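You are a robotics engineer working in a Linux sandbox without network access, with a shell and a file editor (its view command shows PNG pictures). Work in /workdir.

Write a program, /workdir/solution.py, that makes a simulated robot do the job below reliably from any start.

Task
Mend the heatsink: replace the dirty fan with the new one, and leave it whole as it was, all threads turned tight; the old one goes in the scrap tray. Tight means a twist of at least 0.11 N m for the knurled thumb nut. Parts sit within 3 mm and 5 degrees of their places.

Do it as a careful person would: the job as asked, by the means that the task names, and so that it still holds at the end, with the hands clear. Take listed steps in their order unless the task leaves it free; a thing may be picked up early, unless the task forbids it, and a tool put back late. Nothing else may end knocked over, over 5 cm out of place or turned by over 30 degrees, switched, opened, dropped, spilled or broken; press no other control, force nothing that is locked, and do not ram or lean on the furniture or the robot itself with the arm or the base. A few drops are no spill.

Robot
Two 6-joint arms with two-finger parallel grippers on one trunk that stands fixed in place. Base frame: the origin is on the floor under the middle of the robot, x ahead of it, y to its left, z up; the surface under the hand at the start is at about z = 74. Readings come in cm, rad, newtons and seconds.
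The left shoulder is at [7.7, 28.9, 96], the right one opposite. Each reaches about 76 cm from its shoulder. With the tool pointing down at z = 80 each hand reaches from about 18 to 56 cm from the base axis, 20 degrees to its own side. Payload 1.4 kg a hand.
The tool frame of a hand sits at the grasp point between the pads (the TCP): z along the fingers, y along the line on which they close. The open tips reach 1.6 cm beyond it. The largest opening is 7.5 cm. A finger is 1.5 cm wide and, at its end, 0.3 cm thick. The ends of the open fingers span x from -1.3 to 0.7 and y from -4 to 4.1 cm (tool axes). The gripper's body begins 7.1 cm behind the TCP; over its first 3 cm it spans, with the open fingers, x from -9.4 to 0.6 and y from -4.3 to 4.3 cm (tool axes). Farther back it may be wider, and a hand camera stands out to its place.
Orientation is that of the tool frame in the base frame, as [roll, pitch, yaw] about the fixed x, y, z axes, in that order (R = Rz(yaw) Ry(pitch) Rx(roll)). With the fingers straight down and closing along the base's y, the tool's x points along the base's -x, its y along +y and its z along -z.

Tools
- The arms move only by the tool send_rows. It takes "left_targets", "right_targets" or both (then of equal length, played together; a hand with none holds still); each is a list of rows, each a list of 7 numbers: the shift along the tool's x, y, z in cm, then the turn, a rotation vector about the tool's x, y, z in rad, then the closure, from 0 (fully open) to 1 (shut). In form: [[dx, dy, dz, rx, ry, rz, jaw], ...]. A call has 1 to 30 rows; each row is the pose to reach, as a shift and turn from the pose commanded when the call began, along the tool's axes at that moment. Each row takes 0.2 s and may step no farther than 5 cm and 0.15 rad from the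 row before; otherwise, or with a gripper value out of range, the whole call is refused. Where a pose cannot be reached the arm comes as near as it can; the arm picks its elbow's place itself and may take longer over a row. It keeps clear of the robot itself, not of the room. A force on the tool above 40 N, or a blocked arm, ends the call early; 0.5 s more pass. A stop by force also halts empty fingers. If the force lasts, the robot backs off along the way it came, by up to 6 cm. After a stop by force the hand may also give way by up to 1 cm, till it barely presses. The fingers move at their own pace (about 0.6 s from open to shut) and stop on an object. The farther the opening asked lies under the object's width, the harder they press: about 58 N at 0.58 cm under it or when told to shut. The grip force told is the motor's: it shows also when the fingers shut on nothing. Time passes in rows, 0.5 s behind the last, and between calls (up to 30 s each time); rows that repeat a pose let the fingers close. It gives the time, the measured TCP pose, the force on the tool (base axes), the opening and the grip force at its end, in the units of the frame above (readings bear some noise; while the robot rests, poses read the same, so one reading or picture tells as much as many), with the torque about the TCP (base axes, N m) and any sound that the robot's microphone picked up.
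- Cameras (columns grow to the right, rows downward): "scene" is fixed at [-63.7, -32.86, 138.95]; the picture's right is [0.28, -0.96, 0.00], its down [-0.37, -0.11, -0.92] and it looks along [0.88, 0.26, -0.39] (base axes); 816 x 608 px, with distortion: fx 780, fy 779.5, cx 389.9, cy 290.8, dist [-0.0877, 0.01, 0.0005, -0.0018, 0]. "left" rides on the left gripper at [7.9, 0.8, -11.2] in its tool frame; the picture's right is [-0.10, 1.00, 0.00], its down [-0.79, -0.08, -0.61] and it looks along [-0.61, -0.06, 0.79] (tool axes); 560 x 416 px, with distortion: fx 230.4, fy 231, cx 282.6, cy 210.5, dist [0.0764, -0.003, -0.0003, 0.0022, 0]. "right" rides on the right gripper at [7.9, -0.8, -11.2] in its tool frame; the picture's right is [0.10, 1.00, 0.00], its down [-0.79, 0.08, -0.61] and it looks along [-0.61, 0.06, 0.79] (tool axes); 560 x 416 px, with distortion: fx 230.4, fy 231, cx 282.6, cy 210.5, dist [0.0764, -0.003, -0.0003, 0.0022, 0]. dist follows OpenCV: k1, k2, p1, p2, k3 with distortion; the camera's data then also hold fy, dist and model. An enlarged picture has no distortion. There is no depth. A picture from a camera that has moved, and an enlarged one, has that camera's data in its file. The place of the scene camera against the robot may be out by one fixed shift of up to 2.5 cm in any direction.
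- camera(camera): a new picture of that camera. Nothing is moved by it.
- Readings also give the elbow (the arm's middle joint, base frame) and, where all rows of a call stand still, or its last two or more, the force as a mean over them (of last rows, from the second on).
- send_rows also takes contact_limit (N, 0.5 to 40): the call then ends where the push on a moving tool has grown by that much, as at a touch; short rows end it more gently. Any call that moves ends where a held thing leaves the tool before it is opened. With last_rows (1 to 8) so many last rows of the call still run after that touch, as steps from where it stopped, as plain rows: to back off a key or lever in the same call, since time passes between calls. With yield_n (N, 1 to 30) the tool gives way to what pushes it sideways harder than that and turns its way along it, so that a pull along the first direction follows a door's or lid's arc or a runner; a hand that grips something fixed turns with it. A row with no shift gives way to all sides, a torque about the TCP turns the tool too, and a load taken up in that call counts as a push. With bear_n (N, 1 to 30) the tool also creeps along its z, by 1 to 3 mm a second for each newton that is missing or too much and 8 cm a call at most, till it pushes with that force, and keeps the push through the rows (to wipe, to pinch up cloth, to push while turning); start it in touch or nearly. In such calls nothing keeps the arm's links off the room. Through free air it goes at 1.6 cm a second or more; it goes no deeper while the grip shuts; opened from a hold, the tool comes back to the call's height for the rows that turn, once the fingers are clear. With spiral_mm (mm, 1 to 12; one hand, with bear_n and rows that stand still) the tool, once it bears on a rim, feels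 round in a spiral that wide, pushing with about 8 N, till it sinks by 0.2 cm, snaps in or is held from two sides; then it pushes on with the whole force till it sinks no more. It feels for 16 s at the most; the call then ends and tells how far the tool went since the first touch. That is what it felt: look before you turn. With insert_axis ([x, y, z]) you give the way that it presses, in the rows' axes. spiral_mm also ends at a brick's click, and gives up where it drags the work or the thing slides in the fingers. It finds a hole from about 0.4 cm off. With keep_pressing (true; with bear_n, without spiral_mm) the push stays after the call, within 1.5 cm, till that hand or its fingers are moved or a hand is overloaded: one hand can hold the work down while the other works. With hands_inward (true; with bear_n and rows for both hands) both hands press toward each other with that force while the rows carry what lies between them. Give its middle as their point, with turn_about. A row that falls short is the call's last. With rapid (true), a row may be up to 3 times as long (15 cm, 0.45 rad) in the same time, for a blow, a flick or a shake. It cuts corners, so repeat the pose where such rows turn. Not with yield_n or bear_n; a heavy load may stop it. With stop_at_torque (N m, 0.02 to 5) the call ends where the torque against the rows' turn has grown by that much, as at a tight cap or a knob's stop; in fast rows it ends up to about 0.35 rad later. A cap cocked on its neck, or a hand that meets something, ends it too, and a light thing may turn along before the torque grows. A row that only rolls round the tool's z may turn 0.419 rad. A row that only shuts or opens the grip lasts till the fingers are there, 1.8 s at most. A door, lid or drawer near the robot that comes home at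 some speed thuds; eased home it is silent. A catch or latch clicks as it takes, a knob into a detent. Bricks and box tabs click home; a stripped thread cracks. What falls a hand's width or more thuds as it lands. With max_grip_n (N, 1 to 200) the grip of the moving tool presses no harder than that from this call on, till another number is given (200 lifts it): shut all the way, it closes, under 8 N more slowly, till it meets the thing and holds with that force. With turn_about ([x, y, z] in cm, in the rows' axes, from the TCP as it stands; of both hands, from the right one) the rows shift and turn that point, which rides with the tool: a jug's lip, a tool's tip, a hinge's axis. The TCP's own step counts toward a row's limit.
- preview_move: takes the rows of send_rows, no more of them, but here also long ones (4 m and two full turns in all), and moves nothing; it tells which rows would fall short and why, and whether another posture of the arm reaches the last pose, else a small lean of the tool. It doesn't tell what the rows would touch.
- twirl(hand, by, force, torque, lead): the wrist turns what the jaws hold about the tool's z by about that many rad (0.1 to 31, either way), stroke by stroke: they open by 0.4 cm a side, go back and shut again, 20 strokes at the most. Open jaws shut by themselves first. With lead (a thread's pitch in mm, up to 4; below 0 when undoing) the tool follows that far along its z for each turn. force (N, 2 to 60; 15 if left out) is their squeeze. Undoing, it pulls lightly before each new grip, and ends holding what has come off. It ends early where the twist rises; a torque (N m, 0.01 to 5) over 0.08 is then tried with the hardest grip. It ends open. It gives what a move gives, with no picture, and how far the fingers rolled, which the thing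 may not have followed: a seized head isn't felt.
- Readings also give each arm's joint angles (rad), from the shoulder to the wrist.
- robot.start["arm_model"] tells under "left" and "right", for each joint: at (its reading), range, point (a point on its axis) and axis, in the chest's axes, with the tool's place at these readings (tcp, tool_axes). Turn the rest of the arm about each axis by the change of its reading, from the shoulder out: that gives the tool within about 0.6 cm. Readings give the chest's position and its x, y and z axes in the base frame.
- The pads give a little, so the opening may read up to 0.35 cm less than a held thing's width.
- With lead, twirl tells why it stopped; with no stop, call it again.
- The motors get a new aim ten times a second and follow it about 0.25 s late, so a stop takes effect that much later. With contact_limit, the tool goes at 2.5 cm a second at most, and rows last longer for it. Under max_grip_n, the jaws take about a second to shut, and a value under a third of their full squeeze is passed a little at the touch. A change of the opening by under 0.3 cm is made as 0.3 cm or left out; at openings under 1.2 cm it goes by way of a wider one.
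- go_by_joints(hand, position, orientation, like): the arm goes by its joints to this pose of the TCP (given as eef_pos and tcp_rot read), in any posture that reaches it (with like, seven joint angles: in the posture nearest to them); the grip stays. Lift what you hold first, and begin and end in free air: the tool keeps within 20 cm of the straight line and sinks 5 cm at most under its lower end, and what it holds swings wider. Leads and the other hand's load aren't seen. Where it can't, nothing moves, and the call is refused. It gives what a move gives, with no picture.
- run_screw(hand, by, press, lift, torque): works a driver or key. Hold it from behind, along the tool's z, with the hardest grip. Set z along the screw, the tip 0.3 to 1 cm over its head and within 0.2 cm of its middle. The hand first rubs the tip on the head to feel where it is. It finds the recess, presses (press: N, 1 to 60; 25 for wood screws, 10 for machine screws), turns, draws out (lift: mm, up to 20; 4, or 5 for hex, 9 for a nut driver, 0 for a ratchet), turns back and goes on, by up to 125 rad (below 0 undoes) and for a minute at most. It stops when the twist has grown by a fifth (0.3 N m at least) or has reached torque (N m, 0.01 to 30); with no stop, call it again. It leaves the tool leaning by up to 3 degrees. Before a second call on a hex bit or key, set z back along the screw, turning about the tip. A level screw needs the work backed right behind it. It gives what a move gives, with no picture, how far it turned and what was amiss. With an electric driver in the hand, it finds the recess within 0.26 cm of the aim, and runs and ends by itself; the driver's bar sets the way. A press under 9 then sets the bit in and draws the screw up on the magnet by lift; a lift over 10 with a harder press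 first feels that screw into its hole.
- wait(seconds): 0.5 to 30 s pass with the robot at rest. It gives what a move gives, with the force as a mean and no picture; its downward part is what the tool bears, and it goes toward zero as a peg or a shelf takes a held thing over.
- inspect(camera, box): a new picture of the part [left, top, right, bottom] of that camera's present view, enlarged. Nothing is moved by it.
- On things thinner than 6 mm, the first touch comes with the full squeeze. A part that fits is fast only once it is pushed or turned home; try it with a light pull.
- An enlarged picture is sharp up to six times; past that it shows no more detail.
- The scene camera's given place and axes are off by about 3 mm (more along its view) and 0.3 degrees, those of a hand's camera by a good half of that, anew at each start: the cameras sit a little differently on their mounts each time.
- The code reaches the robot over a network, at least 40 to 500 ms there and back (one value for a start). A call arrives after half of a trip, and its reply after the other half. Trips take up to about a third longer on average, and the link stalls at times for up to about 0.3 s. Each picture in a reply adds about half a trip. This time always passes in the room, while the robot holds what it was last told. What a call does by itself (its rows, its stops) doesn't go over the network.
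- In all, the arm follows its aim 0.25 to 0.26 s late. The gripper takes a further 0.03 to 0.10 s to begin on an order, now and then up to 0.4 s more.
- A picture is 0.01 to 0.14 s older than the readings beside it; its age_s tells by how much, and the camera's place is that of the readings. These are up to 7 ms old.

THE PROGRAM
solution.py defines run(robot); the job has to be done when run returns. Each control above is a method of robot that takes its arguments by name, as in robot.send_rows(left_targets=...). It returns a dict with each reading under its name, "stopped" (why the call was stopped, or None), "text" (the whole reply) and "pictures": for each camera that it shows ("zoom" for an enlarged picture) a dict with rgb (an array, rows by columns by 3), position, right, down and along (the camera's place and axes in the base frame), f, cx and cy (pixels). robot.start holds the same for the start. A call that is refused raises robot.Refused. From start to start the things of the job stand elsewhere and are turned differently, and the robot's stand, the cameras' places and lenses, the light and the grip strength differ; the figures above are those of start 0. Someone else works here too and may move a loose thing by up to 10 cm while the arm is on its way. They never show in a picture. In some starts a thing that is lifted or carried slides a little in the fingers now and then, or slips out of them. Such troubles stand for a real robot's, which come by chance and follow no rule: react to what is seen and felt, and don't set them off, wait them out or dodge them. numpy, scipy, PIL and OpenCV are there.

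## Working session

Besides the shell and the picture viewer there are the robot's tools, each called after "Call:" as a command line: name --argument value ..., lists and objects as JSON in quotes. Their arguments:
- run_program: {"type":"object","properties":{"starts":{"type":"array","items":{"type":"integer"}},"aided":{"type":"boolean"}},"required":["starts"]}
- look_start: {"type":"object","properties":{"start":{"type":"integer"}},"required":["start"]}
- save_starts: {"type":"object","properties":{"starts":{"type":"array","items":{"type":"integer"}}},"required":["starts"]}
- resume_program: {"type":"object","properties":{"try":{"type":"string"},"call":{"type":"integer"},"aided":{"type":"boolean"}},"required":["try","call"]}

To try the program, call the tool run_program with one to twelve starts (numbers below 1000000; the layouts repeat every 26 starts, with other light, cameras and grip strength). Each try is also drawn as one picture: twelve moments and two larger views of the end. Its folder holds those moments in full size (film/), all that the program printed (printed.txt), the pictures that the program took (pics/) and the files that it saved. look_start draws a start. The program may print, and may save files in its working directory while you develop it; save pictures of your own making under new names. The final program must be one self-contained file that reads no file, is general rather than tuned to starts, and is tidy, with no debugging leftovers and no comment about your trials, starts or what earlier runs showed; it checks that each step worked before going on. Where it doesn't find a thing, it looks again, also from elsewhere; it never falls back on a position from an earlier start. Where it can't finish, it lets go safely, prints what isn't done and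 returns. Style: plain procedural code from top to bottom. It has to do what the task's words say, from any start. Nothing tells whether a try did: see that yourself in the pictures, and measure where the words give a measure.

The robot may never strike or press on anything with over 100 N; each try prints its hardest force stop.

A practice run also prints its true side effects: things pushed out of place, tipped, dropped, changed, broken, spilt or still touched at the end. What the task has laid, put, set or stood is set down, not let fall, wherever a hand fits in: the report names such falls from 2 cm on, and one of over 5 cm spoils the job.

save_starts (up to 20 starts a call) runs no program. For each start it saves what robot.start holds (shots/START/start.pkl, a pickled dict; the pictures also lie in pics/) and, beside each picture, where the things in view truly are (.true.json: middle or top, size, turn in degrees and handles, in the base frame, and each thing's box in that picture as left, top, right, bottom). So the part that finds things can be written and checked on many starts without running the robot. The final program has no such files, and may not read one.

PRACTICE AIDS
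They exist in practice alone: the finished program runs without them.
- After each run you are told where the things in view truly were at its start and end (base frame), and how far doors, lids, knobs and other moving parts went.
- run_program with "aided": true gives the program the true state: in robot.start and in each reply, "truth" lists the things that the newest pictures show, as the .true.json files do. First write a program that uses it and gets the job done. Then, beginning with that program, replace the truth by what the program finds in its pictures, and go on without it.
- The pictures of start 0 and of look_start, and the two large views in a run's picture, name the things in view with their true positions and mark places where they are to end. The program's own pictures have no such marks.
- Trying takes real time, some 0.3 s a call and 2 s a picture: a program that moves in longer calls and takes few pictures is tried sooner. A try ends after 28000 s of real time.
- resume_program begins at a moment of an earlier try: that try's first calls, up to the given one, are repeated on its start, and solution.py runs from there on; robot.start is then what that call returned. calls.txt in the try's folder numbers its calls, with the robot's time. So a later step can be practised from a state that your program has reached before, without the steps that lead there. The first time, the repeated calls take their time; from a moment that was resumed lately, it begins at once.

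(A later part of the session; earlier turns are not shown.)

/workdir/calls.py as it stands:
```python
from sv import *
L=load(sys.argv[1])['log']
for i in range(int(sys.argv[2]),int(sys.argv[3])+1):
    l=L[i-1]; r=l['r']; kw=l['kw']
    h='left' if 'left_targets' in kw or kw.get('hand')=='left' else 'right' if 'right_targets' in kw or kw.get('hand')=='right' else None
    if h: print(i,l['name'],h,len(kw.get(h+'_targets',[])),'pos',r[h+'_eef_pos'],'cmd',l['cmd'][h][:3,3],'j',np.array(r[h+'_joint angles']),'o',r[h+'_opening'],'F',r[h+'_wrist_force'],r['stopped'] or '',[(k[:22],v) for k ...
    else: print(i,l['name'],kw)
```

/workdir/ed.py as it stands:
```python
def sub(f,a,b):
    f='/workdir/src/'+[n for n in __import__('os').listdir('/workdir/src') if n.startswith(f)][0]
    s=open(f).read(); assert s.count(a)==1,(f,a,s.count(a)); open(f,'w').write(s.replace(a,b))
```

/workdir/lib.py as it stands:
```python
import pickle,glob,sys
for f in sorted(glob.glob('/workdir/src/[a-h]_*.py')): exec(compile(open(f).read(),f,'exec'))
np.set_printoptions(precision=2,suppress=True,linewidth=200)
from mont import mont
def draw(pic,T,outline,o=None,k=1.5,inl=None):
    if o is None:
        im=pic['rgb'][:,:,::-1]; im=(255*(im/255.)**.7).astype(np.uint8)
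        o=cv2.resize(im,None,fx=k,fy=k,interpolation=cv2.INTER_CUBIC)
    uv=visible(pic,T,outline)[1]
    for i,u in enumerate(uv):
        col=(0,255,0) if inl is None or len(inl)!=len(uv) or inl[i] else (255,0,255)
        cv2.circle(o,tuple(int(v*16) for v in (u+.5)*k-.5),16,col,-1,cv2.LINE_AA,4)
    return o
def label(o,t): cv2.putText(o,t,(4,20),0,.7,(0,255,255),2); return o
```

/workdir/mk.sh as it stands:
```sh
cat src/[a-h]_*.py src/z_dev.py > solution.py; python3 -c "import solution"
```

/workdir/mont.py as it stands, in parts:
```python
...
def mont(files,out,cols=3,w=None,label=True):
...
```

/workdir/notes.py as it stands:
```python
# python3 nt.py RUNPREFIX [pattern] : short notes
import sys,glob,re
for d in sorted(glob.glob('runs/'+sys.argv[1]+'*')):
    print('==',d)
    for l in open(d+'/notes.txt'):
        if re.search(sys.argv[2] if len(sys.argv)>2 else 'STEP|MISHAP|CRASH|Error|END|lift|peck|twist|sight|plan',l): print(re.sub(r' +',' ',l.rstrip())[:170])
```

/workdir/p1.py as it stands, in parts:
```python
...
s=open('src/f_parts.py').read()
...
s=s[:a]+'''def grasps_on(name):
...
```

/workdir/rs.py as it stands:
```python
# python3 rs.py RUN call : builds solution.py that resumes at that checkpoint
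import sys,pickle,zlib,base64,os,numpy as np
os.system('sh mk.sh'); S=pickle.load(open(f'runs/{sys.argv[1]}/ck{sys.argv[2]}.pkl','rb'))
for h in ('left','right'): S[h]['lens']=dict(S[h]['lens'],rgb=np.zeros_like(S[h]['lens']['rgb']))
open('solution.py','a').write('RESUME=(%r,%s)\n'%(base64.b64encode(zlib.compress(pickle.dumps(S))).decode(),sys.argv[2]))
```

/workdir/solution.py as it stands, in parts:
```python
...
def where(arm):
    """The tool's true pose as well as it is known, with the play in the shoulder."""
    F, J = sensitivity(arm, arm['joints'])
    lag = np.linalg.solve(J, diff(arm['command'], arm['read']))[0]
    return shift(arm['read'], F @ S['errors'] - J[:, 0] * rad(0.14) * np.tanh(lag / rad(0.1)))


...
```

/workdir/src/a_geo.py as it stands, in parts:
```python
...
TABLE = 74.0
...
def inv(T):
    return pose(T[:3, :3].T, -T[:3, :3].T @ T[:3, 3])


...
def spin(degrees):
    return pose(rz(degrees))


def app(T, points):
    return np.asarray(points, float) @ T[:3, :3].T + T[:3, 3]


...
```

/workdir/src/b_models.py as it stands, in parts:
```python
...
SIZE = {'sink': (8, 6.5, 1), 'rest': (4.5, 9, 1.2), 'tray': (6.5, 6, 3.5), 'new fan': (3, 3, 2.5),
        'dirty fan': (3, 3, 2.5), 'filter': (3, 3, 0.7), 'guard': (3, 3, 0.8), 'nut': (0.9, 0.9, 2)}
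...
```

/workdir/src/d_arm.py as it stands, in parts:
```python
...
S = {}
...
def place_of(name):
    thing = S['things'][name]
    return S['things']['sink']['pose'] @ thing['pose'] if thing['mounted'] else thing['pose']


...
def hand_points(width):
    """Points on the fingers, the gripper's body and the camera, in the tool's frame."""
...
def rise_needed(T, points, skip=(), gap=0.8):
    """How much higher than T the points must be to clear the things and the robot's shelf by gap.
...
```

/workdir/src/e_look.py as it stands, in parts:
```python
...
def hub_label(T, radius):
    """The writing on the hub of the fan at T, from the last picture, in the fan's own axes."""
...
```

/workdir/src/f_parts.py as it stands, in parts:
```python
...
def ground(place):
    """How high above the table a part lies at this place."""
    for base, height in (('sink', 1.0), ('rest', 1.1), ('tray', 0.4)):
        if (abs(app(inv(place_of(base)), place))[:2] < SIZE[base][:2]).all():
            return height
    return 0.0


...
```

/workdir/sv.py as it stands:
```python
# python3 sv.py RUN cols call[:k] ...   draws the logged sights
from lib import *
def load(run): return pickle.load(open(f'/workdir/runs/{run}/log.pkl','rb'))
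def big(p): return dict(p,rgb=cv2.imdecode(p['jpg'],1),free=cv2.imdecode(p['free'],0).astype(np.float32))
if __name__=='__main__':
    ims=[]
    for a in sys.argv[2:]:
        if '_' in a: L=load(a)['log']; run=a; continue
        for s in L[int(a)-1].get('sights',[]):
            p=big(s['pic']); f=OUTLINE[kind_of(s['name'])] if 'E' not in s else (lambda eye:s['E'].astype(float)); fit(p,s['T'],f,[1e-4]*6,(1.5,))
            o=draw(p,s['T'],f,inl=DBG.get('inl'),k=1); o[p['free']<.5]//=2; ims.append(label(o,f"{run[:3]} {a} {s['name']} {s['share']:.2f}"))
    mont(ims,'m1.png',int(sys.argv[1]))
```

View /workdir/m1.png

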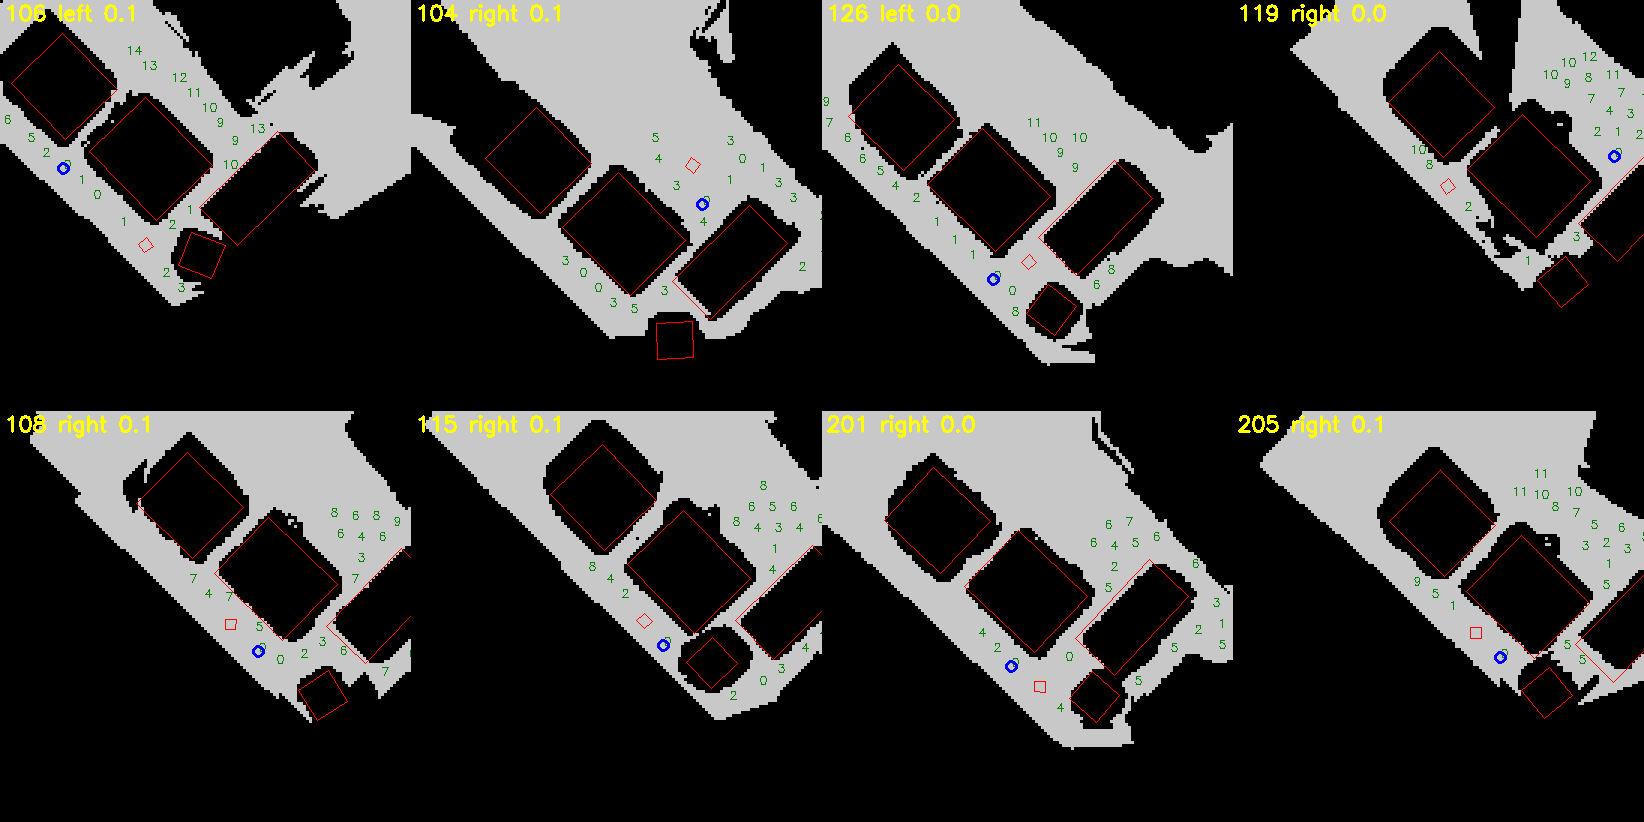

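```bash
cd /workdir && python3 notes.py 031_start104 STEP; python3 notes.py 029_start120 'STEP|MISHAP|hunt' | tail -12; python3 rs.py 031_start104 $(python3 notes.py 031_start104 'STEP mount the new' | grep -o '^\[[0-9]*' | tr -d '[') && echo "
_s2=setup
def setup(robot):
    _s2(robot)
    for h in HANDS: S[h]['barred']=[]
" >> solution.py
```

```text
== runs/031_start104
[0] STEP find the things 0 0
[20] STEP take off the first nut 24 None
[125] STEP take off the second nut 289 None
[225] STEP lay the guard aside 579 None
[249] STEP lay the filter aside 608 None
[272] STEP scrap the dirty fan 637 None
[305] STEP mount the new fan 682 None
[345] STEP mount the filter 805 None
[375] STEP mount the guard 845 None
[440] STEP tighten the first nut 916 None
[575] STEP tighten the second nut 1225 1062.20
[578] MISHAP the second nut is not where it was @ put_on_nut start_nut fetch locate
[585] hunt second nut 0.41 [33.57 1.67 74.52] 0
[587] hunt second nut 0.46 [41.27 -0.41 74.56] 0
[587] MISHAP no arm can take the second nut there @ put_on_nut start_nut fetch choose choose
[588] MISHAP no arm can take the second nut there @ put_on_nut start_nut fetch choose choose
[589] MISHAP no arm can take the second nut there @ put_on_nut start_nut fetch choose choose
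[590] MISHAP no arm can take the second nut there @ put_on_nut start_nut fetch choose choose
[591] MISHAP no arm can take the second nut there @ put_on_nut start_nut fetch choose choose
```

Call:
resume_program --try "031_start104" --call 305

```text
start 104: the program ran to its end; ended at 1399 s after 383 calls; force stops 0; side effects: none; picture: runs/034_start104/film.png
truly, at the start (base frame, cm): new fan middle [20.5, -9.7, 75.2], turned -87.0 degrees; dust filter middle [38.2, -1.4, 82.6], turned -135.0 degrees; wire guard middle [38.2, -1.4, 83.4], turned -135.0 degrees; knurled thumb nut middle [38.2, 2.1, 84.1], turned -135.0 degrees; knurled thumb nut middle [38.2, -4.9, 84.1], turned -135.0 degrees; dirty fan middle [38.2, -1.4, 81.0], turned -135.0 degrees; cool scrap top [49.9, 13.1, 74.4], turned -135.0 degrees; copper heatsink middle [38.2, -1.4, 78.9], turned -135.0 degrees; scrap tray middle [49.9, 13.1, 75.7], turned -135.0 degrees; ribbed parts rest middle [33.6, -19.4, 74.6], turned -135.0 degrees; brown parts box lid flap middle [20.5, -24.0, 74.1], turned to 0.0 degrees (shut 90.0, open 0.0); brown parts box lid middle [14.0, -30.6, 74.1], turned to 0.0 degrees (shut 90.0, open 0.0); brown parts box right lid wing middle [21.7, -37.9, 74.1], turned to 0.0 degrees (shut 90.0, open 0.0); brown parts box left back ear middle [-1.2, -29.2, 74.1], turned to 0.0 degrees (shut 90.0, open 0.0); brown parts box back wall middle [7.1, -37.4, 74.1], turned to -0.0 degrees (shut 90.0, open 0.0); leaflet middle [58.7, -33.9, 87.3], turned -141.0 degrees
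truly, at the end (base frame, cm): new fan middle [38.2, -1.4, 81.0], turned -135.0 degrees; dust filter middle [38.2, -1.4, 82.6], turned -135.0 degrees; wire guard middle [38.2, -1.4, 83.4], turned -135.0 degrees; knurled thumb nut middle [38.2, 2.1, 84.1], turned -136.0 degrees; knurled thumb nut middle [38.2, -5.0, 84.1], turned 160.0 degrees; dirty fan middle [49.8, 13.0, 75.6], turned -135.0 degrees; cool scrap top [49.9, 13.1, 74.4], turned -135.0 degrees; brown parts box right lid wing middle [21.7, -37.9, 74.1], turned to 0.0 degrees (shut 90.0, open 0.0); brown parts box lid flap middle [20.5, -24.0, 74.1], turned to 0.0 degrees (shut 90.0, open 0.0); brown parts box lid middle [14.0, -30.6, 74.1], turned to 0.0 degrees (shut 90.0, open 0.0); brown parts box right back ear middle [15.3, -45.7, 74.1], turned to 0.0 degrees (shut 90.0, open 0.0); ribbed parts rest middle [33.6, -19.4, 74.6], turned -135.0 degrees; brown parts box back wall middle [7.1, -37.4, 74.1], turned to -0.0 degrees (shut 90.0, open 0.0); leaflet middle [58.7, -33.9, 87.3], turned -141.0 degrees; door lever middle [57.3, 58.9, 102.1], turned to -0.0 degrees (shut 0.0, open 40.0); leaflet middle [23.6, -68.1, 87.3], turned -135.0 degrees
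truly, parts that move: brown parts box lid flap turns from 90 (shut) to 0 (open) degrees: 0 at the start, 0 to 0 on the way, 0 at the end; brown parts box lid turns from 90 (shut) to 0 (open) degrees: 0 at the start, 0 to 0 on the way, 0 at the end; brown parts box right lid wing turns from 90 (shut) to 0 (open) degrees: 0 at the start, 0 to 0 on the way, 0 at the end; brown parts box left back ear turns from 90 (shut) to 0 (open) degrees: 0 at the start, 0 to 0 on the way, 0 at the end; brown parts box back wall turns from 90 (shut) to 0 (open) degrees: -0 at the start, -0 to -0 on the way, -0 at the end; brown parts box right back ear turns from 90 (shut) to 0 (open) degrees: 0 at the start, 0 to 0 on the way, 0 at the end; brown parts box right side turns from 90 (shut) to 0 (open) degrees: 0 at the start, 0 to 0 on the way, 0 at the end; door lever turns from 0 (shut) to 40 (open) degrees: -0 at the start, -0 to -0 on the way, -0 at the end
```

```bash
cd /workdir && python3 notes.py 034 'STEP|MISHAP|label|sight new|plan|twist|peck|CRASH' | head -60; python3 rs.py 029_start120 575 && echo "
_s2=setup
def setup(robot):
    _s2(robot); S['detours']=[]
" >> solution.py
```

```text
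== runs/034_start104
[305] STEP mount the new fan 602 None
[309] sight new fan 0.88 [-0.84 2.12 0.83 -0.26 0.09 -0.17]
[309] label [0.06 0.83 0.15 0.79]
[309] plan new fan 3.40 right tilt 21 turn -87 goal [0. 0. 5.8] 0
[314] sight new fan 0.88 [-0.01 1.74 0.95 0.38 0.07 0.15]
[316] sight new fan 0.89 [ 0.09 0.63 0.06 0.05 -0.04 0.07]
[325] sight new fan held 0.86 [ 0.04 -0.75 -0.02 0.1 0.23 -0.21]
[334] sight new fan held 0.85 [ 0.34 0.28 0.51 0.04 -0.09 0.03]
[334] peck [ 0.11 0.13 -2.89] [-0.22 -0.36 -0.07] hover [-0.86 -0.44 -2.55]
[337] sight new fan held 0.85 [-0.11 0.06 -0.08 0. -0.12 -0.08]
[337] peck [-0.08 0.15 -4.84] [-0.28 -0.33 -0.02] hover [-0.86 -0.44 -2.55]
[340] sight new fan held 0.77 [ 0.13 -0.5 -0.27 -0.11 0.2 -0.03]
[340] peck [ -0.37 0.15 -39.65] [-0.44 -0.04 0.06] hover [-0.86 -0.44 -2.55]
[344] sight new fan 0.76 [-0.02 -0.89 -0.56 -0.11 -0. 0.01]
[344] STEP mount the filter 651 None
[344] plan filter 0.35 right tilt 7 turn 1 goal [0. 0. 8.3] 0
[366] peck [ 0.93 0. -6.87] [0.01 0.11 0.05] hover [-0.58 -0.31 -0.23]
[369] peck [ 1.54 -0.15 -14.94] [ 0.13 -0.16 0.04] hover [-0.58 -0.31 -0.23]
[373] STEP mount the guard 682 None
[373] plan guard 0.25 right tilt 7 turn 1 goal [0. 0. 9.] 0
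[396] peck [-0.32 -0.2 -3.92] [ 0.11 -0.46 -0.08] hover [-0.06 -0.39 -1.63]
[399] peck [ 0.15 -0.53 -7.88] [ 0.27 -0.37 -0.14] hover [-0.06 -0.39 -1.63]
[403] STEP tighten the first nut 718 None
[403] plan first nut 0.32 right tilt 12 turn -1 goal [2.5 2.5 9.15] 135
[426] peck [-0.27 0.62 -2.86] [0.22 0.08 0.15] hover [-0.04 0.64 -0.35]
[428] peck [-1.36 -1.25 -2.56] [ -0.04 -0.02 -178.17] hover [-0.04 0.64 -0.35]
[537] twist 0.01 [0.08 0.13 0.17 0.22 0.21]
[539] STEP tighten the second nut 1040 1074.10
[539] plan second nut 0.59 right tilt 12 turn 5 goal [-2.5 -2.5 9.15] 90
[564] peck [-0.17 0.41 -2.85] [-0.08 -0.13 0.14] hover [-0.98 0.12 -1.51]
[566] peck [-1.41 -0.09 -2.55] [ 0.78 -0.5 -178.52] hover [-0.98 0.12 -1.51]
[684] twist 0.02 [0.11 0.12 0.15 0.18 0.2 0.28]
```

Call:
resume_program --try "029_start120" --call 578

```text
start 120: the program ran to its end; ended at 1157 s after 35 calls; force stops 0; side effects: none; picture: runs/035_start120/film.png
truly, at the start (base frame, cm): new fan middle [20.7, -7.3, 75.2], turned -130.0 degrees; dust filter middle [38.2, -1.4, 82.6], turned -135.0 degrees; wire guard middle [38.2, -1.4, 83.4], turned -135.0 degrees; knurled thumb nut middle [38.2, 2.1, 84.1], turned -135.0 degrees; knurled thumb nut middle [38.2, -4.9, 84.1], turned -135.0 degrees; dirty fan middle [38.2, -1.4, 81.0], turned -135.0 degrees; cool scrap top [49.8, 13.1, 74.4], turned -135.0 degrees; ribbed parts rest middle [33.6, -19.4, 74.6], turned -135.0 degrees; brown parts box lid flap middle [20.5, -24.0, 74.1], turned to 0.0 degrees (shut 90.0, open 0.0); copper heatsink middle [38.2, -1.4, 78.9], turned -135.0 degrees; scrap tray middle [49.8, 13.1, 75.7], turned -135.0 degrees; brown parts box lid middle [14.0, -30.6, 74.1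], turned to 0.0 degrees (shut 90.0, open 0.0); brown parts box right lid wing middle [21.7, -37.9, 74.1], turned to 0.0 degrees (shut 90.0, open 0.0); leaflet middle [69.8, -18.5, 87.3], turned -125.0 degrees
truly, at the end (base frame, cm): new fan middle [38.1, -1.4, 81.0], turned -135.0 degrees; dust filter middle [38.2, -1.4, 82.6], turned -135.0 degrees; wire guard middle [38.1, -1.4, 83.4], turned -135.0 degrees; knurled thumb nut middle [38.2, 2.1, 84.1], turned -170.0 degrees; knurled thumb nut middle [34.9, 12.0, 74.9], turned 136.0 degrees; dirty fan middle [49.7, 13.2, 75.6], turned -134.0 degrees; cool scrap top [49.7, 13.1, 74.4], turned -135.0 degrees; brown parts box right lid wing middle [21.7, -37.9, 74.1], turned to 0.0 degrees (shut 90.0, open 0.0); brown parts box lid flap middle [20.5, -24.0, 74.1], turned to 0.0 degrees (shut 90.0, open 0.0); brown parts box lid middle [14.0, -30.6, 74.1], turned to 0.0 degrees (shut 90.0, open 0.0); brown parts box right back ear middle [15.4, -45.7, 74.1], turned to 0.0 degrees (shut 90.0, open 0.0); ribbed parts rest middle [33.6, -19.4, 74.6], turned -135.0 degrees; door lever middle [57.3, 58.9, 102.1], turned to -0.0 degrees (shut 0.0, open 40.0); leaflet middle [23.6, -68.1, 87.3], turned -135.0 degrees; brown parts box right side middle [8.2, -53.0, 74.1], turned to 0.0 degrees (shut 90.0, open 0.0); scrap tray middle [49.7, 13.1, 75.7], turned -135.0 degrees
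truly, parts that move: brown parts box lid flap turns from 90 (shut) to 0 (open) degrees: 0 at the start, 0 to 0 on the way, 0 at the end; brown parts box lid turns from 90 (shut) to 0 (open) degrees: 0 at the start, 0 to 0 on the way, 0 at the end; brown parts box right lid wing turns from 90 (shut) to 0 (open) degrees: 0 at the start, 0 to 0 on the way, 0 at the end; brown parts box right side turns from 90 (shut) to 0 (open) degrees: 0 at the start, 0 to 0 on the way, 0 at the end; door lever turns from 0 (shut) to 40 (open) degrees: -0 at the start, -0 to -0 on the way, -0 at the end; door turns from 0 (shut) to 100 (open) degrees: 0 at the start, 0 to 0 on the way, 0 at the end; brown parts box right back ear turns from 90 (shut) to 0 (open) degrees: 0 at the start, 0 to 0 on the way, 0 at the end
Trying again: right hand out of reach, approached as far as the arm can
Trying again: the second nut is not where it was
Trying again: the hand is held up
Trying again: no arm can take the second nut there
Trying again: no arm can take the second nut there
Trying again: no arm can take the second nut there
Trying again: no arm can take the second nut there
Trying again: no arm can take the second nut there
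Trying again: no arm can take the second nut there
Giving up: no arm can take the second nut there. Not done: tighten the second nut.
```

```bash
cd /workdir && python3 notes.py 035 '.' | head -40; python3 calls.py 035_start120 576 605 | cut -c1-230
```

```text
== runs/035_start120
[575] STEP tighten the second nut 1115 None
[575] plan second nut 0.32 right tilt 12 turn 6 goal [-2.5 -2.5 9.15] 135
[577] MISHAP right hand out of reach, approached as far as the arm can @ put_on_nut start_nut fetch travel go send
[579] plan second nut 0.46 right tilt 12 turn 6 goal [-2.5 -2.5 9.15] 90
[583] sight second nut 0.16 [ 6.42 0.76 -0.01 -0. 0.01 1.4 ]
[583] MISHAP the second nut is not where it was @ put_on_nut start_nut fetch locate
[591] hunt second nut 0.56 [32.7 11.3 74.85] 89
[591] plan second nut 2.66 left tilt 50 turn -38 goal [27. 3. 74.] -90
[593] sight second nut 0.72 [-1.27 -0.92 -0.96 -0.05 0.05 1.41]
[595] sight second nut 0.72 [ 1.15 -0.12 -1.23 -0.04 0.04 -0.55]
[596] MISHAP the hand is held up @ put_on_nut stand_nut lay fetch settle
[598] MISHAP no arm can take the second nut there @ put_on_nut stand_nut lay fetch choose choose
[600] MISHAP no arm can take the second nut there @ put_on_nut stand_nut lay fetch choose choose
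[602] MISHAP no arm can take the second nut there @ put_on_nut stand_nut lay fetch choose choose
[604] MISHAP no arm can take the second nut there @ put_on_nut stand_nut lay fetch choose choose
[606] MISHAP no arm can take the second nut there @ put_on_nut stand_nut lay fetch choose choose
[607] MISHAP no arm can take the second nut there @ put_on_nut stand_nut lay fetch choose choose
[610] END 85.74 29.97
576 send_rows right 1 pos [29.18, 6.52, 80.96] cmd [37.66  2.69 89.28] j [0.99 0.68 0.   1.59 0.61 1.59 0.23] o 3.65 F [2.5, 1.7, -0.3]  
577 send_rows right 16 pos [25.75, 12.59, 78.1] cmd [37.58  2.65 89.21] j [1.12 0.86 0.   1.38 0.69 1.72 0.85] o 3.65 F [0.6, 0.0, 0.1]  [('right hand out of reac', "row 9 (row 9: the arm would meet the robot's body; short by 0.7 
578 wait {'seconds': 0.5}
579 send_rows right 6 pos [25.69, 12.45, 80.39] cmd [25.75 12.59 78.1 ] j [1.12 0.83 0.   1.35 0.77 1.71 0.85] o 3.65 F [-0.2, -0.9, -1.4]  
580 send_rows right 1 pos [25.68, 12.46, 80.53] cmd [25.75 12.59 81.1 ] j [1.12 0.83 0.   1.34 0.78 1.71 0.85] o 3.65 F [0.4, 0.5, -0.3]  
581 go_by_joints right 0 pos [25.71, 12.45, 80.54] cmd [25.74 12.42 80.76] j [1.12 0.83 0.   1.34 0.78 1.71 0.85] o 3.65 F [0.0, 0.7, 0.2]  
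582 send_rows right 13 pos [29.02, 6.12, 80.48] cmd [25.74 12.42 80.76] j [ 1.    0.68  0.    1.6   0.63  1.44 -0.53] o 3.65 F [-0.5, -0.1, 0.3]  
583 inspect {'camera': 'right', 'box': [228, 88, 331, 211]}
584 wait {'seconds': 0.5}
585 send_rows right 6 pos [29.1, 5.94, 83.36] cmd [29.22  6.21 80.75] j [ 1.    0.64  0.    1.56  0.72  1.44 -0.53] o 3.65 F [0.7, 0.0, -0.9]  
586 send_rows right 1 pos [28.99, 5.81, 83.62] cmd [29.22  6.21 83.75] j [ 1.    0.63  0.    1.55  0.74  1.44 -0.53] o 3.65 F [0.0, -0.9, 0.5]  
587 send_rows right 30 pos [28.35, -32.84, 100.39] cmd [29.03  5.98 83.96] j [-0.09 -0.05  0.    1.77  1.37  1.56 -0.21] o 3.65 F [-1.4, -0.3, -0.7]  
588 send_rows right 6 pos [28.25, -36.99, 101.74] cmd [ 28.45 -32.83 100.46] j [-0.26 -0.    0.    1.68  1.44  1.57 -0.23] o 3.65 F [-0.5, 0.5, -0.8]  
589 send_rows left 26 pos [29.51, 4.32, 92.34] cmd [ 28.33  37.47 101.53] j [0.82 0.41 0.   1.54 1.12 1.56 0.04] o 7.45 F [-0.4, 0.3, 0.4]  
590 inspect {'camera': 'left', 'box': [176, 0, 391, 200]}
591 inspect {'camera': 'left', 'box': [310, 30, 400, 131]}
592 send_rows left 17 pos [35.28, 12.17, 79.06] cmd [29.34  4.23 92.18] j [0.2  0.9  0.   1.6  1.03 1.02 0.9 ] o 3.53 F [3.0, 0.4, 2.3]  
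593 inspect {'camera': 'left', 'box': [238, 140, 332, 238]}
594 send_rows left 8 pos [35.47, 11.77, 78.99] cmd [35.13 12.23 78.76] j [0.19 0.91 0.   1.62 0.99 0.97 0.9 ] o 3.53 F [-4.6, 2.5, 15.1]  
595 inspect {'camera': 'left', 'box': [246, 138, 341, 236]}
596 send_rows left 4 pos [35.52, 11.73, 79.08] cmd [34.98 12.14 75.76] j [0.19 0.92 0.   1.59 1.02 0.96 0.9 ] o 3.53 F [-5.3, 1.5, 17.3]  
597 wait {'seconds': 0.5}
598 send_rows left 6 pos [35.46, 11.72, 79.36] cmd [35.11 12.1  75.03] j [0.19 0.91 0.   1.6  1.02 0.96 0.9 ] o 3.57 F [2.6, 0.3, 3.9]  
599 wait {'seconds': 0.5}
600 send_rows left 6 pos [35.02, 12.07, 80.82] cmd [35.11 12.1  78.03] j [0.19 0.85 0.   1.62 1.05 0.99 0.91] o 3.57 F [1.4, -0.6, -1.1]  
601 wait {'seconds': 0.5}
602 send_rows left 6 pos [35.05, 12.03, 83.9] cmd [35.11 12.1  81.03] j [0.2  0.79 0.   1.6  1.14 0.99 0.91] o 3.57 F [-4.8, 1.0, 0.6]  
603 wait {'seconds': 0.5}
604 send_rows left 6 pos [35.06, 11.95, 86.7] cmd [35.11 12.1  84.03] j [0.2  0.73 0.   1.57 1.23 0.99 0.92] o 3.57 F [-0.5, 0.7, -0.1]  
605 wait {'seconds': 0.5}
```

```bash
cd /workdir && ls runs/035_start120/film runs/035_start120/pics | head -40; python3 sv.py 3 035_start120 591 593 595
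```

```text
runs/035_start120/film:
00_0s.png
01_42s.png
02_85s.png
03_132s.png
04_190s.png
05_270s.png
06_379s.png
07_524s.png
08_724s.png
09_856s.png
10_1003s.png
11_1157s.png

runs/035_start120/pics:
634_zoom.json
634_zoom.png
642_zoom.json
642_zoom.png
649_zoom.json
649_zoom.png
650_zoom.json
650_zoom.png
653_zoom.json
653_zoom.png
655_zoom.json
655_zoom.png
```

View /workdir/runs/035_start120/film.png

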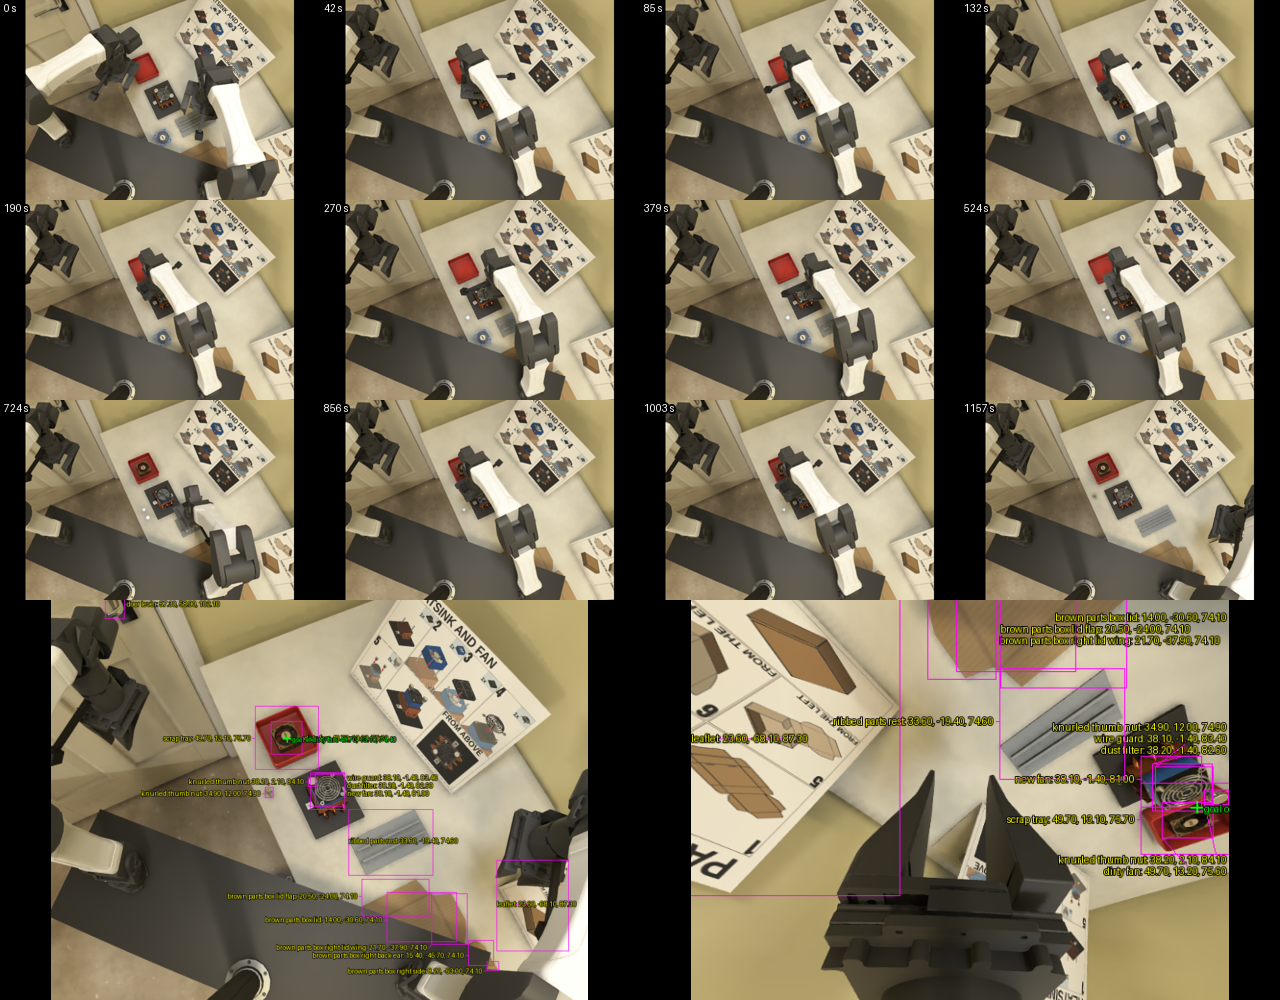

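View /workdir/m1.png

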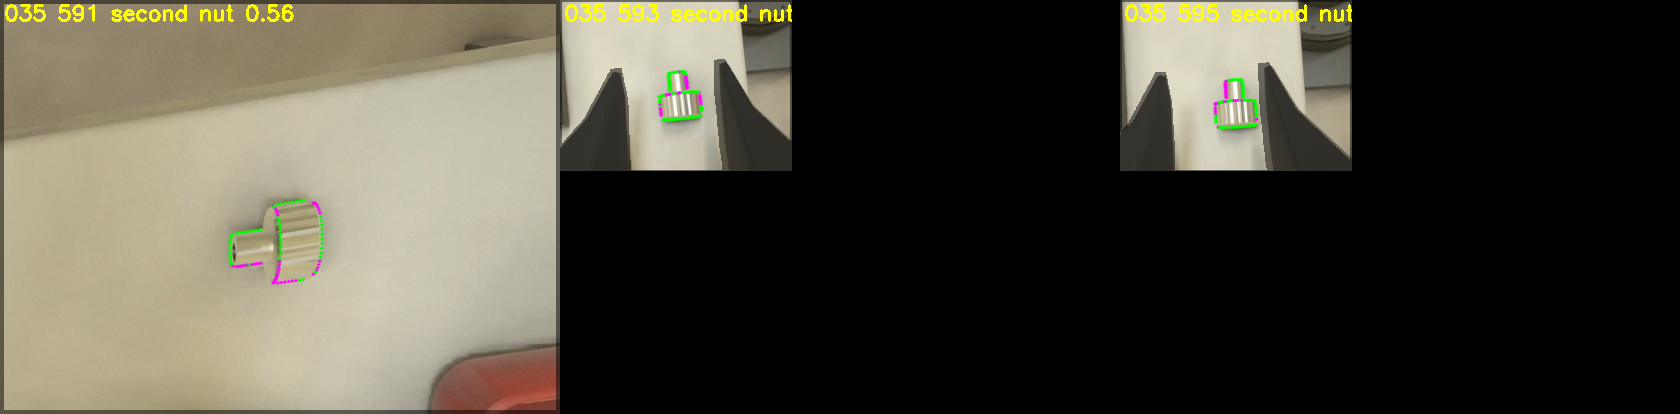

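```bash
cd /workdir && python3 - <<'E'
from ed import sub
sub('d',"""    hit = rise_needed(T, hand_points(width), skip)
""","""    points = hand_points(width)
    hit = rise_needed(T, points, skip)
""")
sub('d',"grounded = app(T, hand_points(width))[:, 2].min() < TABLE + 0.1","grounded = (app(T, points)[:, 2] + 0.08 * points[:, 2]).min() < TABLE - 0.3")
sub('f',"""        skip, rise = (('sink',), off_studs) if S['things'][name]['mounted'] else ((name, 'rest', 'tray'), 3.5)
""","""        mounted = S['things'][name]['mounted']
        skip, rise = (('sink',), off_studs) if mounted else ((name, ground(place_of(name)[:3, 3], ('rest', 'tray'))[0]), 3.5)
""")
sub('f','''def ground(place):
    """How high above the table a part lies at this place."""
    for base, height in (('sink', 1.0), ('rest', 1.1), ('tray', 0.4)):
        if (abs(app(inv(place_of(base)), place))[:2] < SIZE[base][:2]).all():
            return height
    return 0.0
''','''def ground(place, bases=('sink', 'rest', 'tray')):
    """What a part lies on at this place, and how high above the table."""
    for base in bases:
        if (abs(app(inv(place_of(base)), place))[:2] < SIZE[base][:2]).all():
            return base, {'sink': 1.0, 'rest': 1.1, 'tray': 0.4}[base]
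    return None, 0.0
''')
sub('f',"TABLE + ground(hint[:3, 3])]","TABLE + ground(hint[:3, 3])[1]]")
E
cat > t16.py <<'E'
from sv import *
import json,re
def lab(p,T,r): S['picture']=p; return hub_label(T,r)
def hp(a,s): return a-cv2.GaussianBlur(a,(0,0),s) if s else a
ims=[]
for d in sorted(glob.glob('runs/031*')+glob.glob('runs/029*')):
    run=d[5:]; L=load(run)['log']; n=int(run.split('start')[1])%26
    old=[s for l in L for s in l.get('sights',[]) if s['name']=='dirty fan' and s['T'][2,3]>78 and s['share']>.6 and 'tool' in s]
    new=[s for l in L for s in l.get('sights',[]) if s['name']=='new fan' and s['T'][2,3]<75.5 and s['share']>.6]
    if not old or not new: continue
    A=lab(big(old[1]['pic']),old[1]['T'],.9); s=new[0]
    Bs=[lab(big(s['pic']),s['T']@spin(a),1.05) for a in (0,90,180,270)]
    sc={k:np.sort([cv2.matchTemplate(hp(B,k),hp(A,k),cv2.TM_CCOEFF_NORMED).max() for B in Bs])[::-1][:2] for k in (0,6,3,2)}
    best={k:int(np.argmax([cv2.matchTemplate(hp(B,k),hp(A,k),cv2.TM_CCOEFF_NORMED).max() for B in Bs])) for k in (0,6,3,2)}
    print(run,*[f'{best[k]} {sc[k]}' for k in sc])
    N=lambda a:cv2.cvtColor(cv2.resize(cv2.normalize(a,None,0,255,cv2.NORM_MINMAX).astype(np.uint8),(130,130)),cv2.COLOR_GRAY2BGR)
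    ims+=[N(A),N(Bs[best[3]])]
mont(ims,'m1.png',10)
E
python3 t16.py
```

```text
029_start108 0 [0.9  0.78] 0 [0.91 0.51] 0 [0.92 0.36] 0 [0.92 0.29]
029_start110 0 [0.85 0.14] 0 [0.9  0.41] 0 [0.9  0.32] 0 [0.9  0.27]
029_start120 0 [0.95 0.78] 0 [0.97 0.53] 0 [0.97 0.36] 0 [0.97 0.3 ]
029_start122 3 [0.8  0.71] 3 [0.81 0.51] 3 [0.78 0.32] 3 [0.76 0.26]
029_start126 2 [0.92 0.69] 2 [0.94 0.5 ] 2 [0.93 0.34] 2 [0.92 0.29]
031_start104 1 [0.95 0.72] 1 [0.97 0.53] 1 [0.97 0.37] 1 [0.98 0.31]
031_start108 0 [0.84 0.7 ] 0 [0.9 0.5] 0 [0.91 0.35] 0 [0.91 0.29]
031_start115 2 [0.96 0.85] 2 [0.89 0.55] 2 [0.84 0.34] 2 [0.81 0.25]
031_start119 1 [0.96 0.85] 1 [0.91 0.54] 1 [0.89 0.33] 1 [0.88 0.25]
031_start120 0 [0.93 0.82] 0 [0.95 0.53] 0 [0.96 0.37] 0 [0.96 0.3 ]
031_start126 2 [0.9  0.68] 2 [0.93 0.51] 2 [0.92 0.36] 2 [0.91 0.29]
031_start201 1 [0.83 0.83] 3 [0.92 0.56] 3 [0.92 0.39] 3 [0.93 0.31]
031_start202 0 [0.95 0.8 ] 0 [0.92 0.53] 0 [0.91 0.37] 0 [0.9  0.31]
031_start205 0 [0.97 0.85] 0 [0.91 0.53] 0 [0.88 0.33] 0 [0.86 0.26]
```

View /workdir/m1.png

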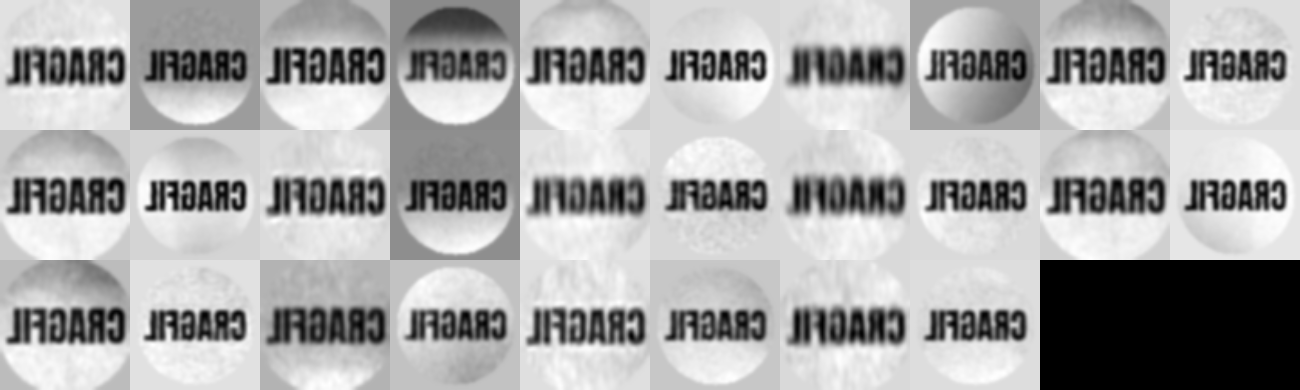

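```bash
cd /workdir && python3 - <<'E'
from ed import sub
sub('e',"""    return cv2.GaussianBlur(np.where(inside, grey, np.median(grey[inside])), (0, 0), 1)""",
"""    return inside * (cv2.GaussianBlur(grey, (0, 0), 1) - cv2.GaussianBlur(grey, (0, 0), 3))""")
E
sed -i 's/(0,6,3,2)/(0,3)/g' t16.py; python3 t16.py; python3 rs.py 029_start120 575 && echo "
_s2=setup
def setup(robot):
    _s2(robot); S['detours']=[]
" >> solution.py
```

```text
029_start108 0 [0.94 0.36] 0 [0.94 0.28]
029_start110 0 [0.94 0.37] 0 [0.95 0.29]
029_start120 0 [0.98 0.35] 0 [0.98 0.28]
029_start122 3 [0.8  0.31] 3 [0.78 0.24]
029_start126 2 [0.93 0.34] 2 [0.92 0.28]
031_start104 1 [0.98 0.37] 1 [0.98 0.3 ]
031_start108 0 [0.94 0.36] 0 [0.93 0.28]
031_start115 2 [0.84 0.33] 2 [0.81 0.22]
031_start119 1 [0.88 0.32] 1 [0.87 0.22]
031_start120 0 [0.97 0.36] 0 [0.97 0.29]
031_start126 2 [0.93 0.35] 2 [0.92 0.29]
031_start201 3 [0.94 0.37] 3 [0.94 0.3 ]
031_start202 0 [0.92 0.36] 0 [0.91 0.3 ]
031_start205 0 [0.88 0.31] 0 [0.86 0.24]
```

Call:
resume_program --try "029_start120" --call 578

```text
start 120: the program ran to its end; ended at 1327 s after 154 calls; force stops 0; side effects: cool nut is still touched; picture: runs/036_start120/film.png
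truly, at the start (base frame, cm): new fan middle [20.7, -7.3, 75.2], turned -130.0 degrees; dust filter middle [38.2, -1.4, 82.6], turned -135.0 degrees; wire guard middle [38.2, -1.4, 83.4], turned -135.0 degrees; knurled thumb nut middle [38.2, 2.1, 84.1], turned -135.0 degrees; knurled thumb nut middle [38.2, -4.9, 84.1], turned -135.0 degrees; dirty fan middle [38.2, -1.4, 81.0], turned -135.0 degrees; cool scrap top [49.8, 13.1, 74.4], turned -135.0 degrees; ribbed parts rest middle [33.6, -19.4, 74.6], turned -135.0 degrees; brown parts box lid flap middle [20.5, -24.0, 74.1], turned to 0.0 degrees (shut 90.0, open 0.0); copper heatsink middle [38.2, -1.4, 78.9], turned -135.0 degrees; scrap tray middle [49.8, 13.1, 75.7], turned -135.0 degrees; brown parts box lid middle [14.0, -30.6, 74.1], turned to 0.0 degrees (shut 90.0, open 0.0); brown parts box right lid wing middle [21.7, -37.9, 74.1], turned to 0.0 degrees (shut 90.0, open 0.0); leaflet middle [69.8, -18.5, 87.3], turned -125.0 degrees
truly, at the end (base frame, cm): new fan middle [38.1, -1.4, 81.0], turned -135.0 degrees; dust filter middle [38.2, -1.4, 82.6], turned -135.0 degrees; wire guard middle [38.1, -1.4, 83.4], turned -135.0 degrees; knurled thumb nut middle [38.2, 2.1, 84.1], turned -170.0 degrees; knurled thumb nut middle [28.4, -36.9, 100.0], turned 36.0 degrees; dirty fan middle [49.8, 13.2, 75.6], turned -135.0 degrees; cool scrap top [49.8, 13.1, 74.4], turned -135.0 degrees; brown parts box right lid wing middle [21.7, -37.9, 74.1], turned to 0.0 degrees (shut 90.0, open 0.0); brown parts box lid flap middle [20.5, -24.0, 74.1], turned to 0.0 degrees (shut 90.0, open 0.0); brown parts box lid middle [14.0, -30.6, 74.1], turned to 0.0 degrees (shut 90.0, open 0.0); brown parts box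 right back ear middle [15.4, -45.7, 74.1], turned to 0.0 degrees (shut 90.0, open 0.0); ribbed parts rest middle [33.6, -19.4, 74.6], turned -135.0 degrees; door lever middle [57.3, 58.9, 102.1], turned to -0.0 degrees (shut 0.0, open 40.0); leaflet middle [23.6, -68.1, 87.3], turned -135.0 degrees; brown parts box right side middle [8.2, -53.0, 74.1], turned to 0.0 degrees (shut 90.0, open 0.0); scrap tray middle [49.8, 13.1, 75.7], turned -135.0 degrees
truly, parts that move: brown parts box lid flap turns from 90 (shut) to 0 (open) degrees: 0 at the start, 0 to 0 on the way, 0 at the end; brown parts box lid turns from 90 (shut) to 0 (open) degrees: 0 at the start, 0 to 0 on the way, 0 at the end; brown parts box right lid wing turns from 90 (shut) to 0 (open) degrees: 0 at the start, 0 to 0 on the way, 0 at the end; door lever turns from 0 (shut) to 40 (open) degrees: -0 at the start, -0 to -0 on the way, -0 at the end; door turns from 0 (shut) to 100 (open) degrees: 0 at the start, 0 to 0 on the way, 0 at the end; brown parts box right back ear turns from 90 (shut) to 0 (open) degrees: 0 at the start, 0 to 0 on the way, 0 at the end; brown parts box right side turns from 90 (shut) to 0 (open) degrees: 0 at the start, 0 to 0 on the way, 0 at the end
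Trying again: right hand out of reach, approached as far as the arm can
Trying again: the second nut is not where it was
Trying again: the fingers did not close well on the second nut
Trying again: the fingers did not close well on the second nut
Trying again: the fingers did not close well on the second nut
Trying again: the fingers did not close well on the second nut
Trying again: the fingers did not close well on the second nut
Trying again: the fingers did not close well on the second nut
Trying again: the fingers did not close well on the second nut
Giving up: the fingers did not close well on the second nut. Not done: tighten the second nut.
```

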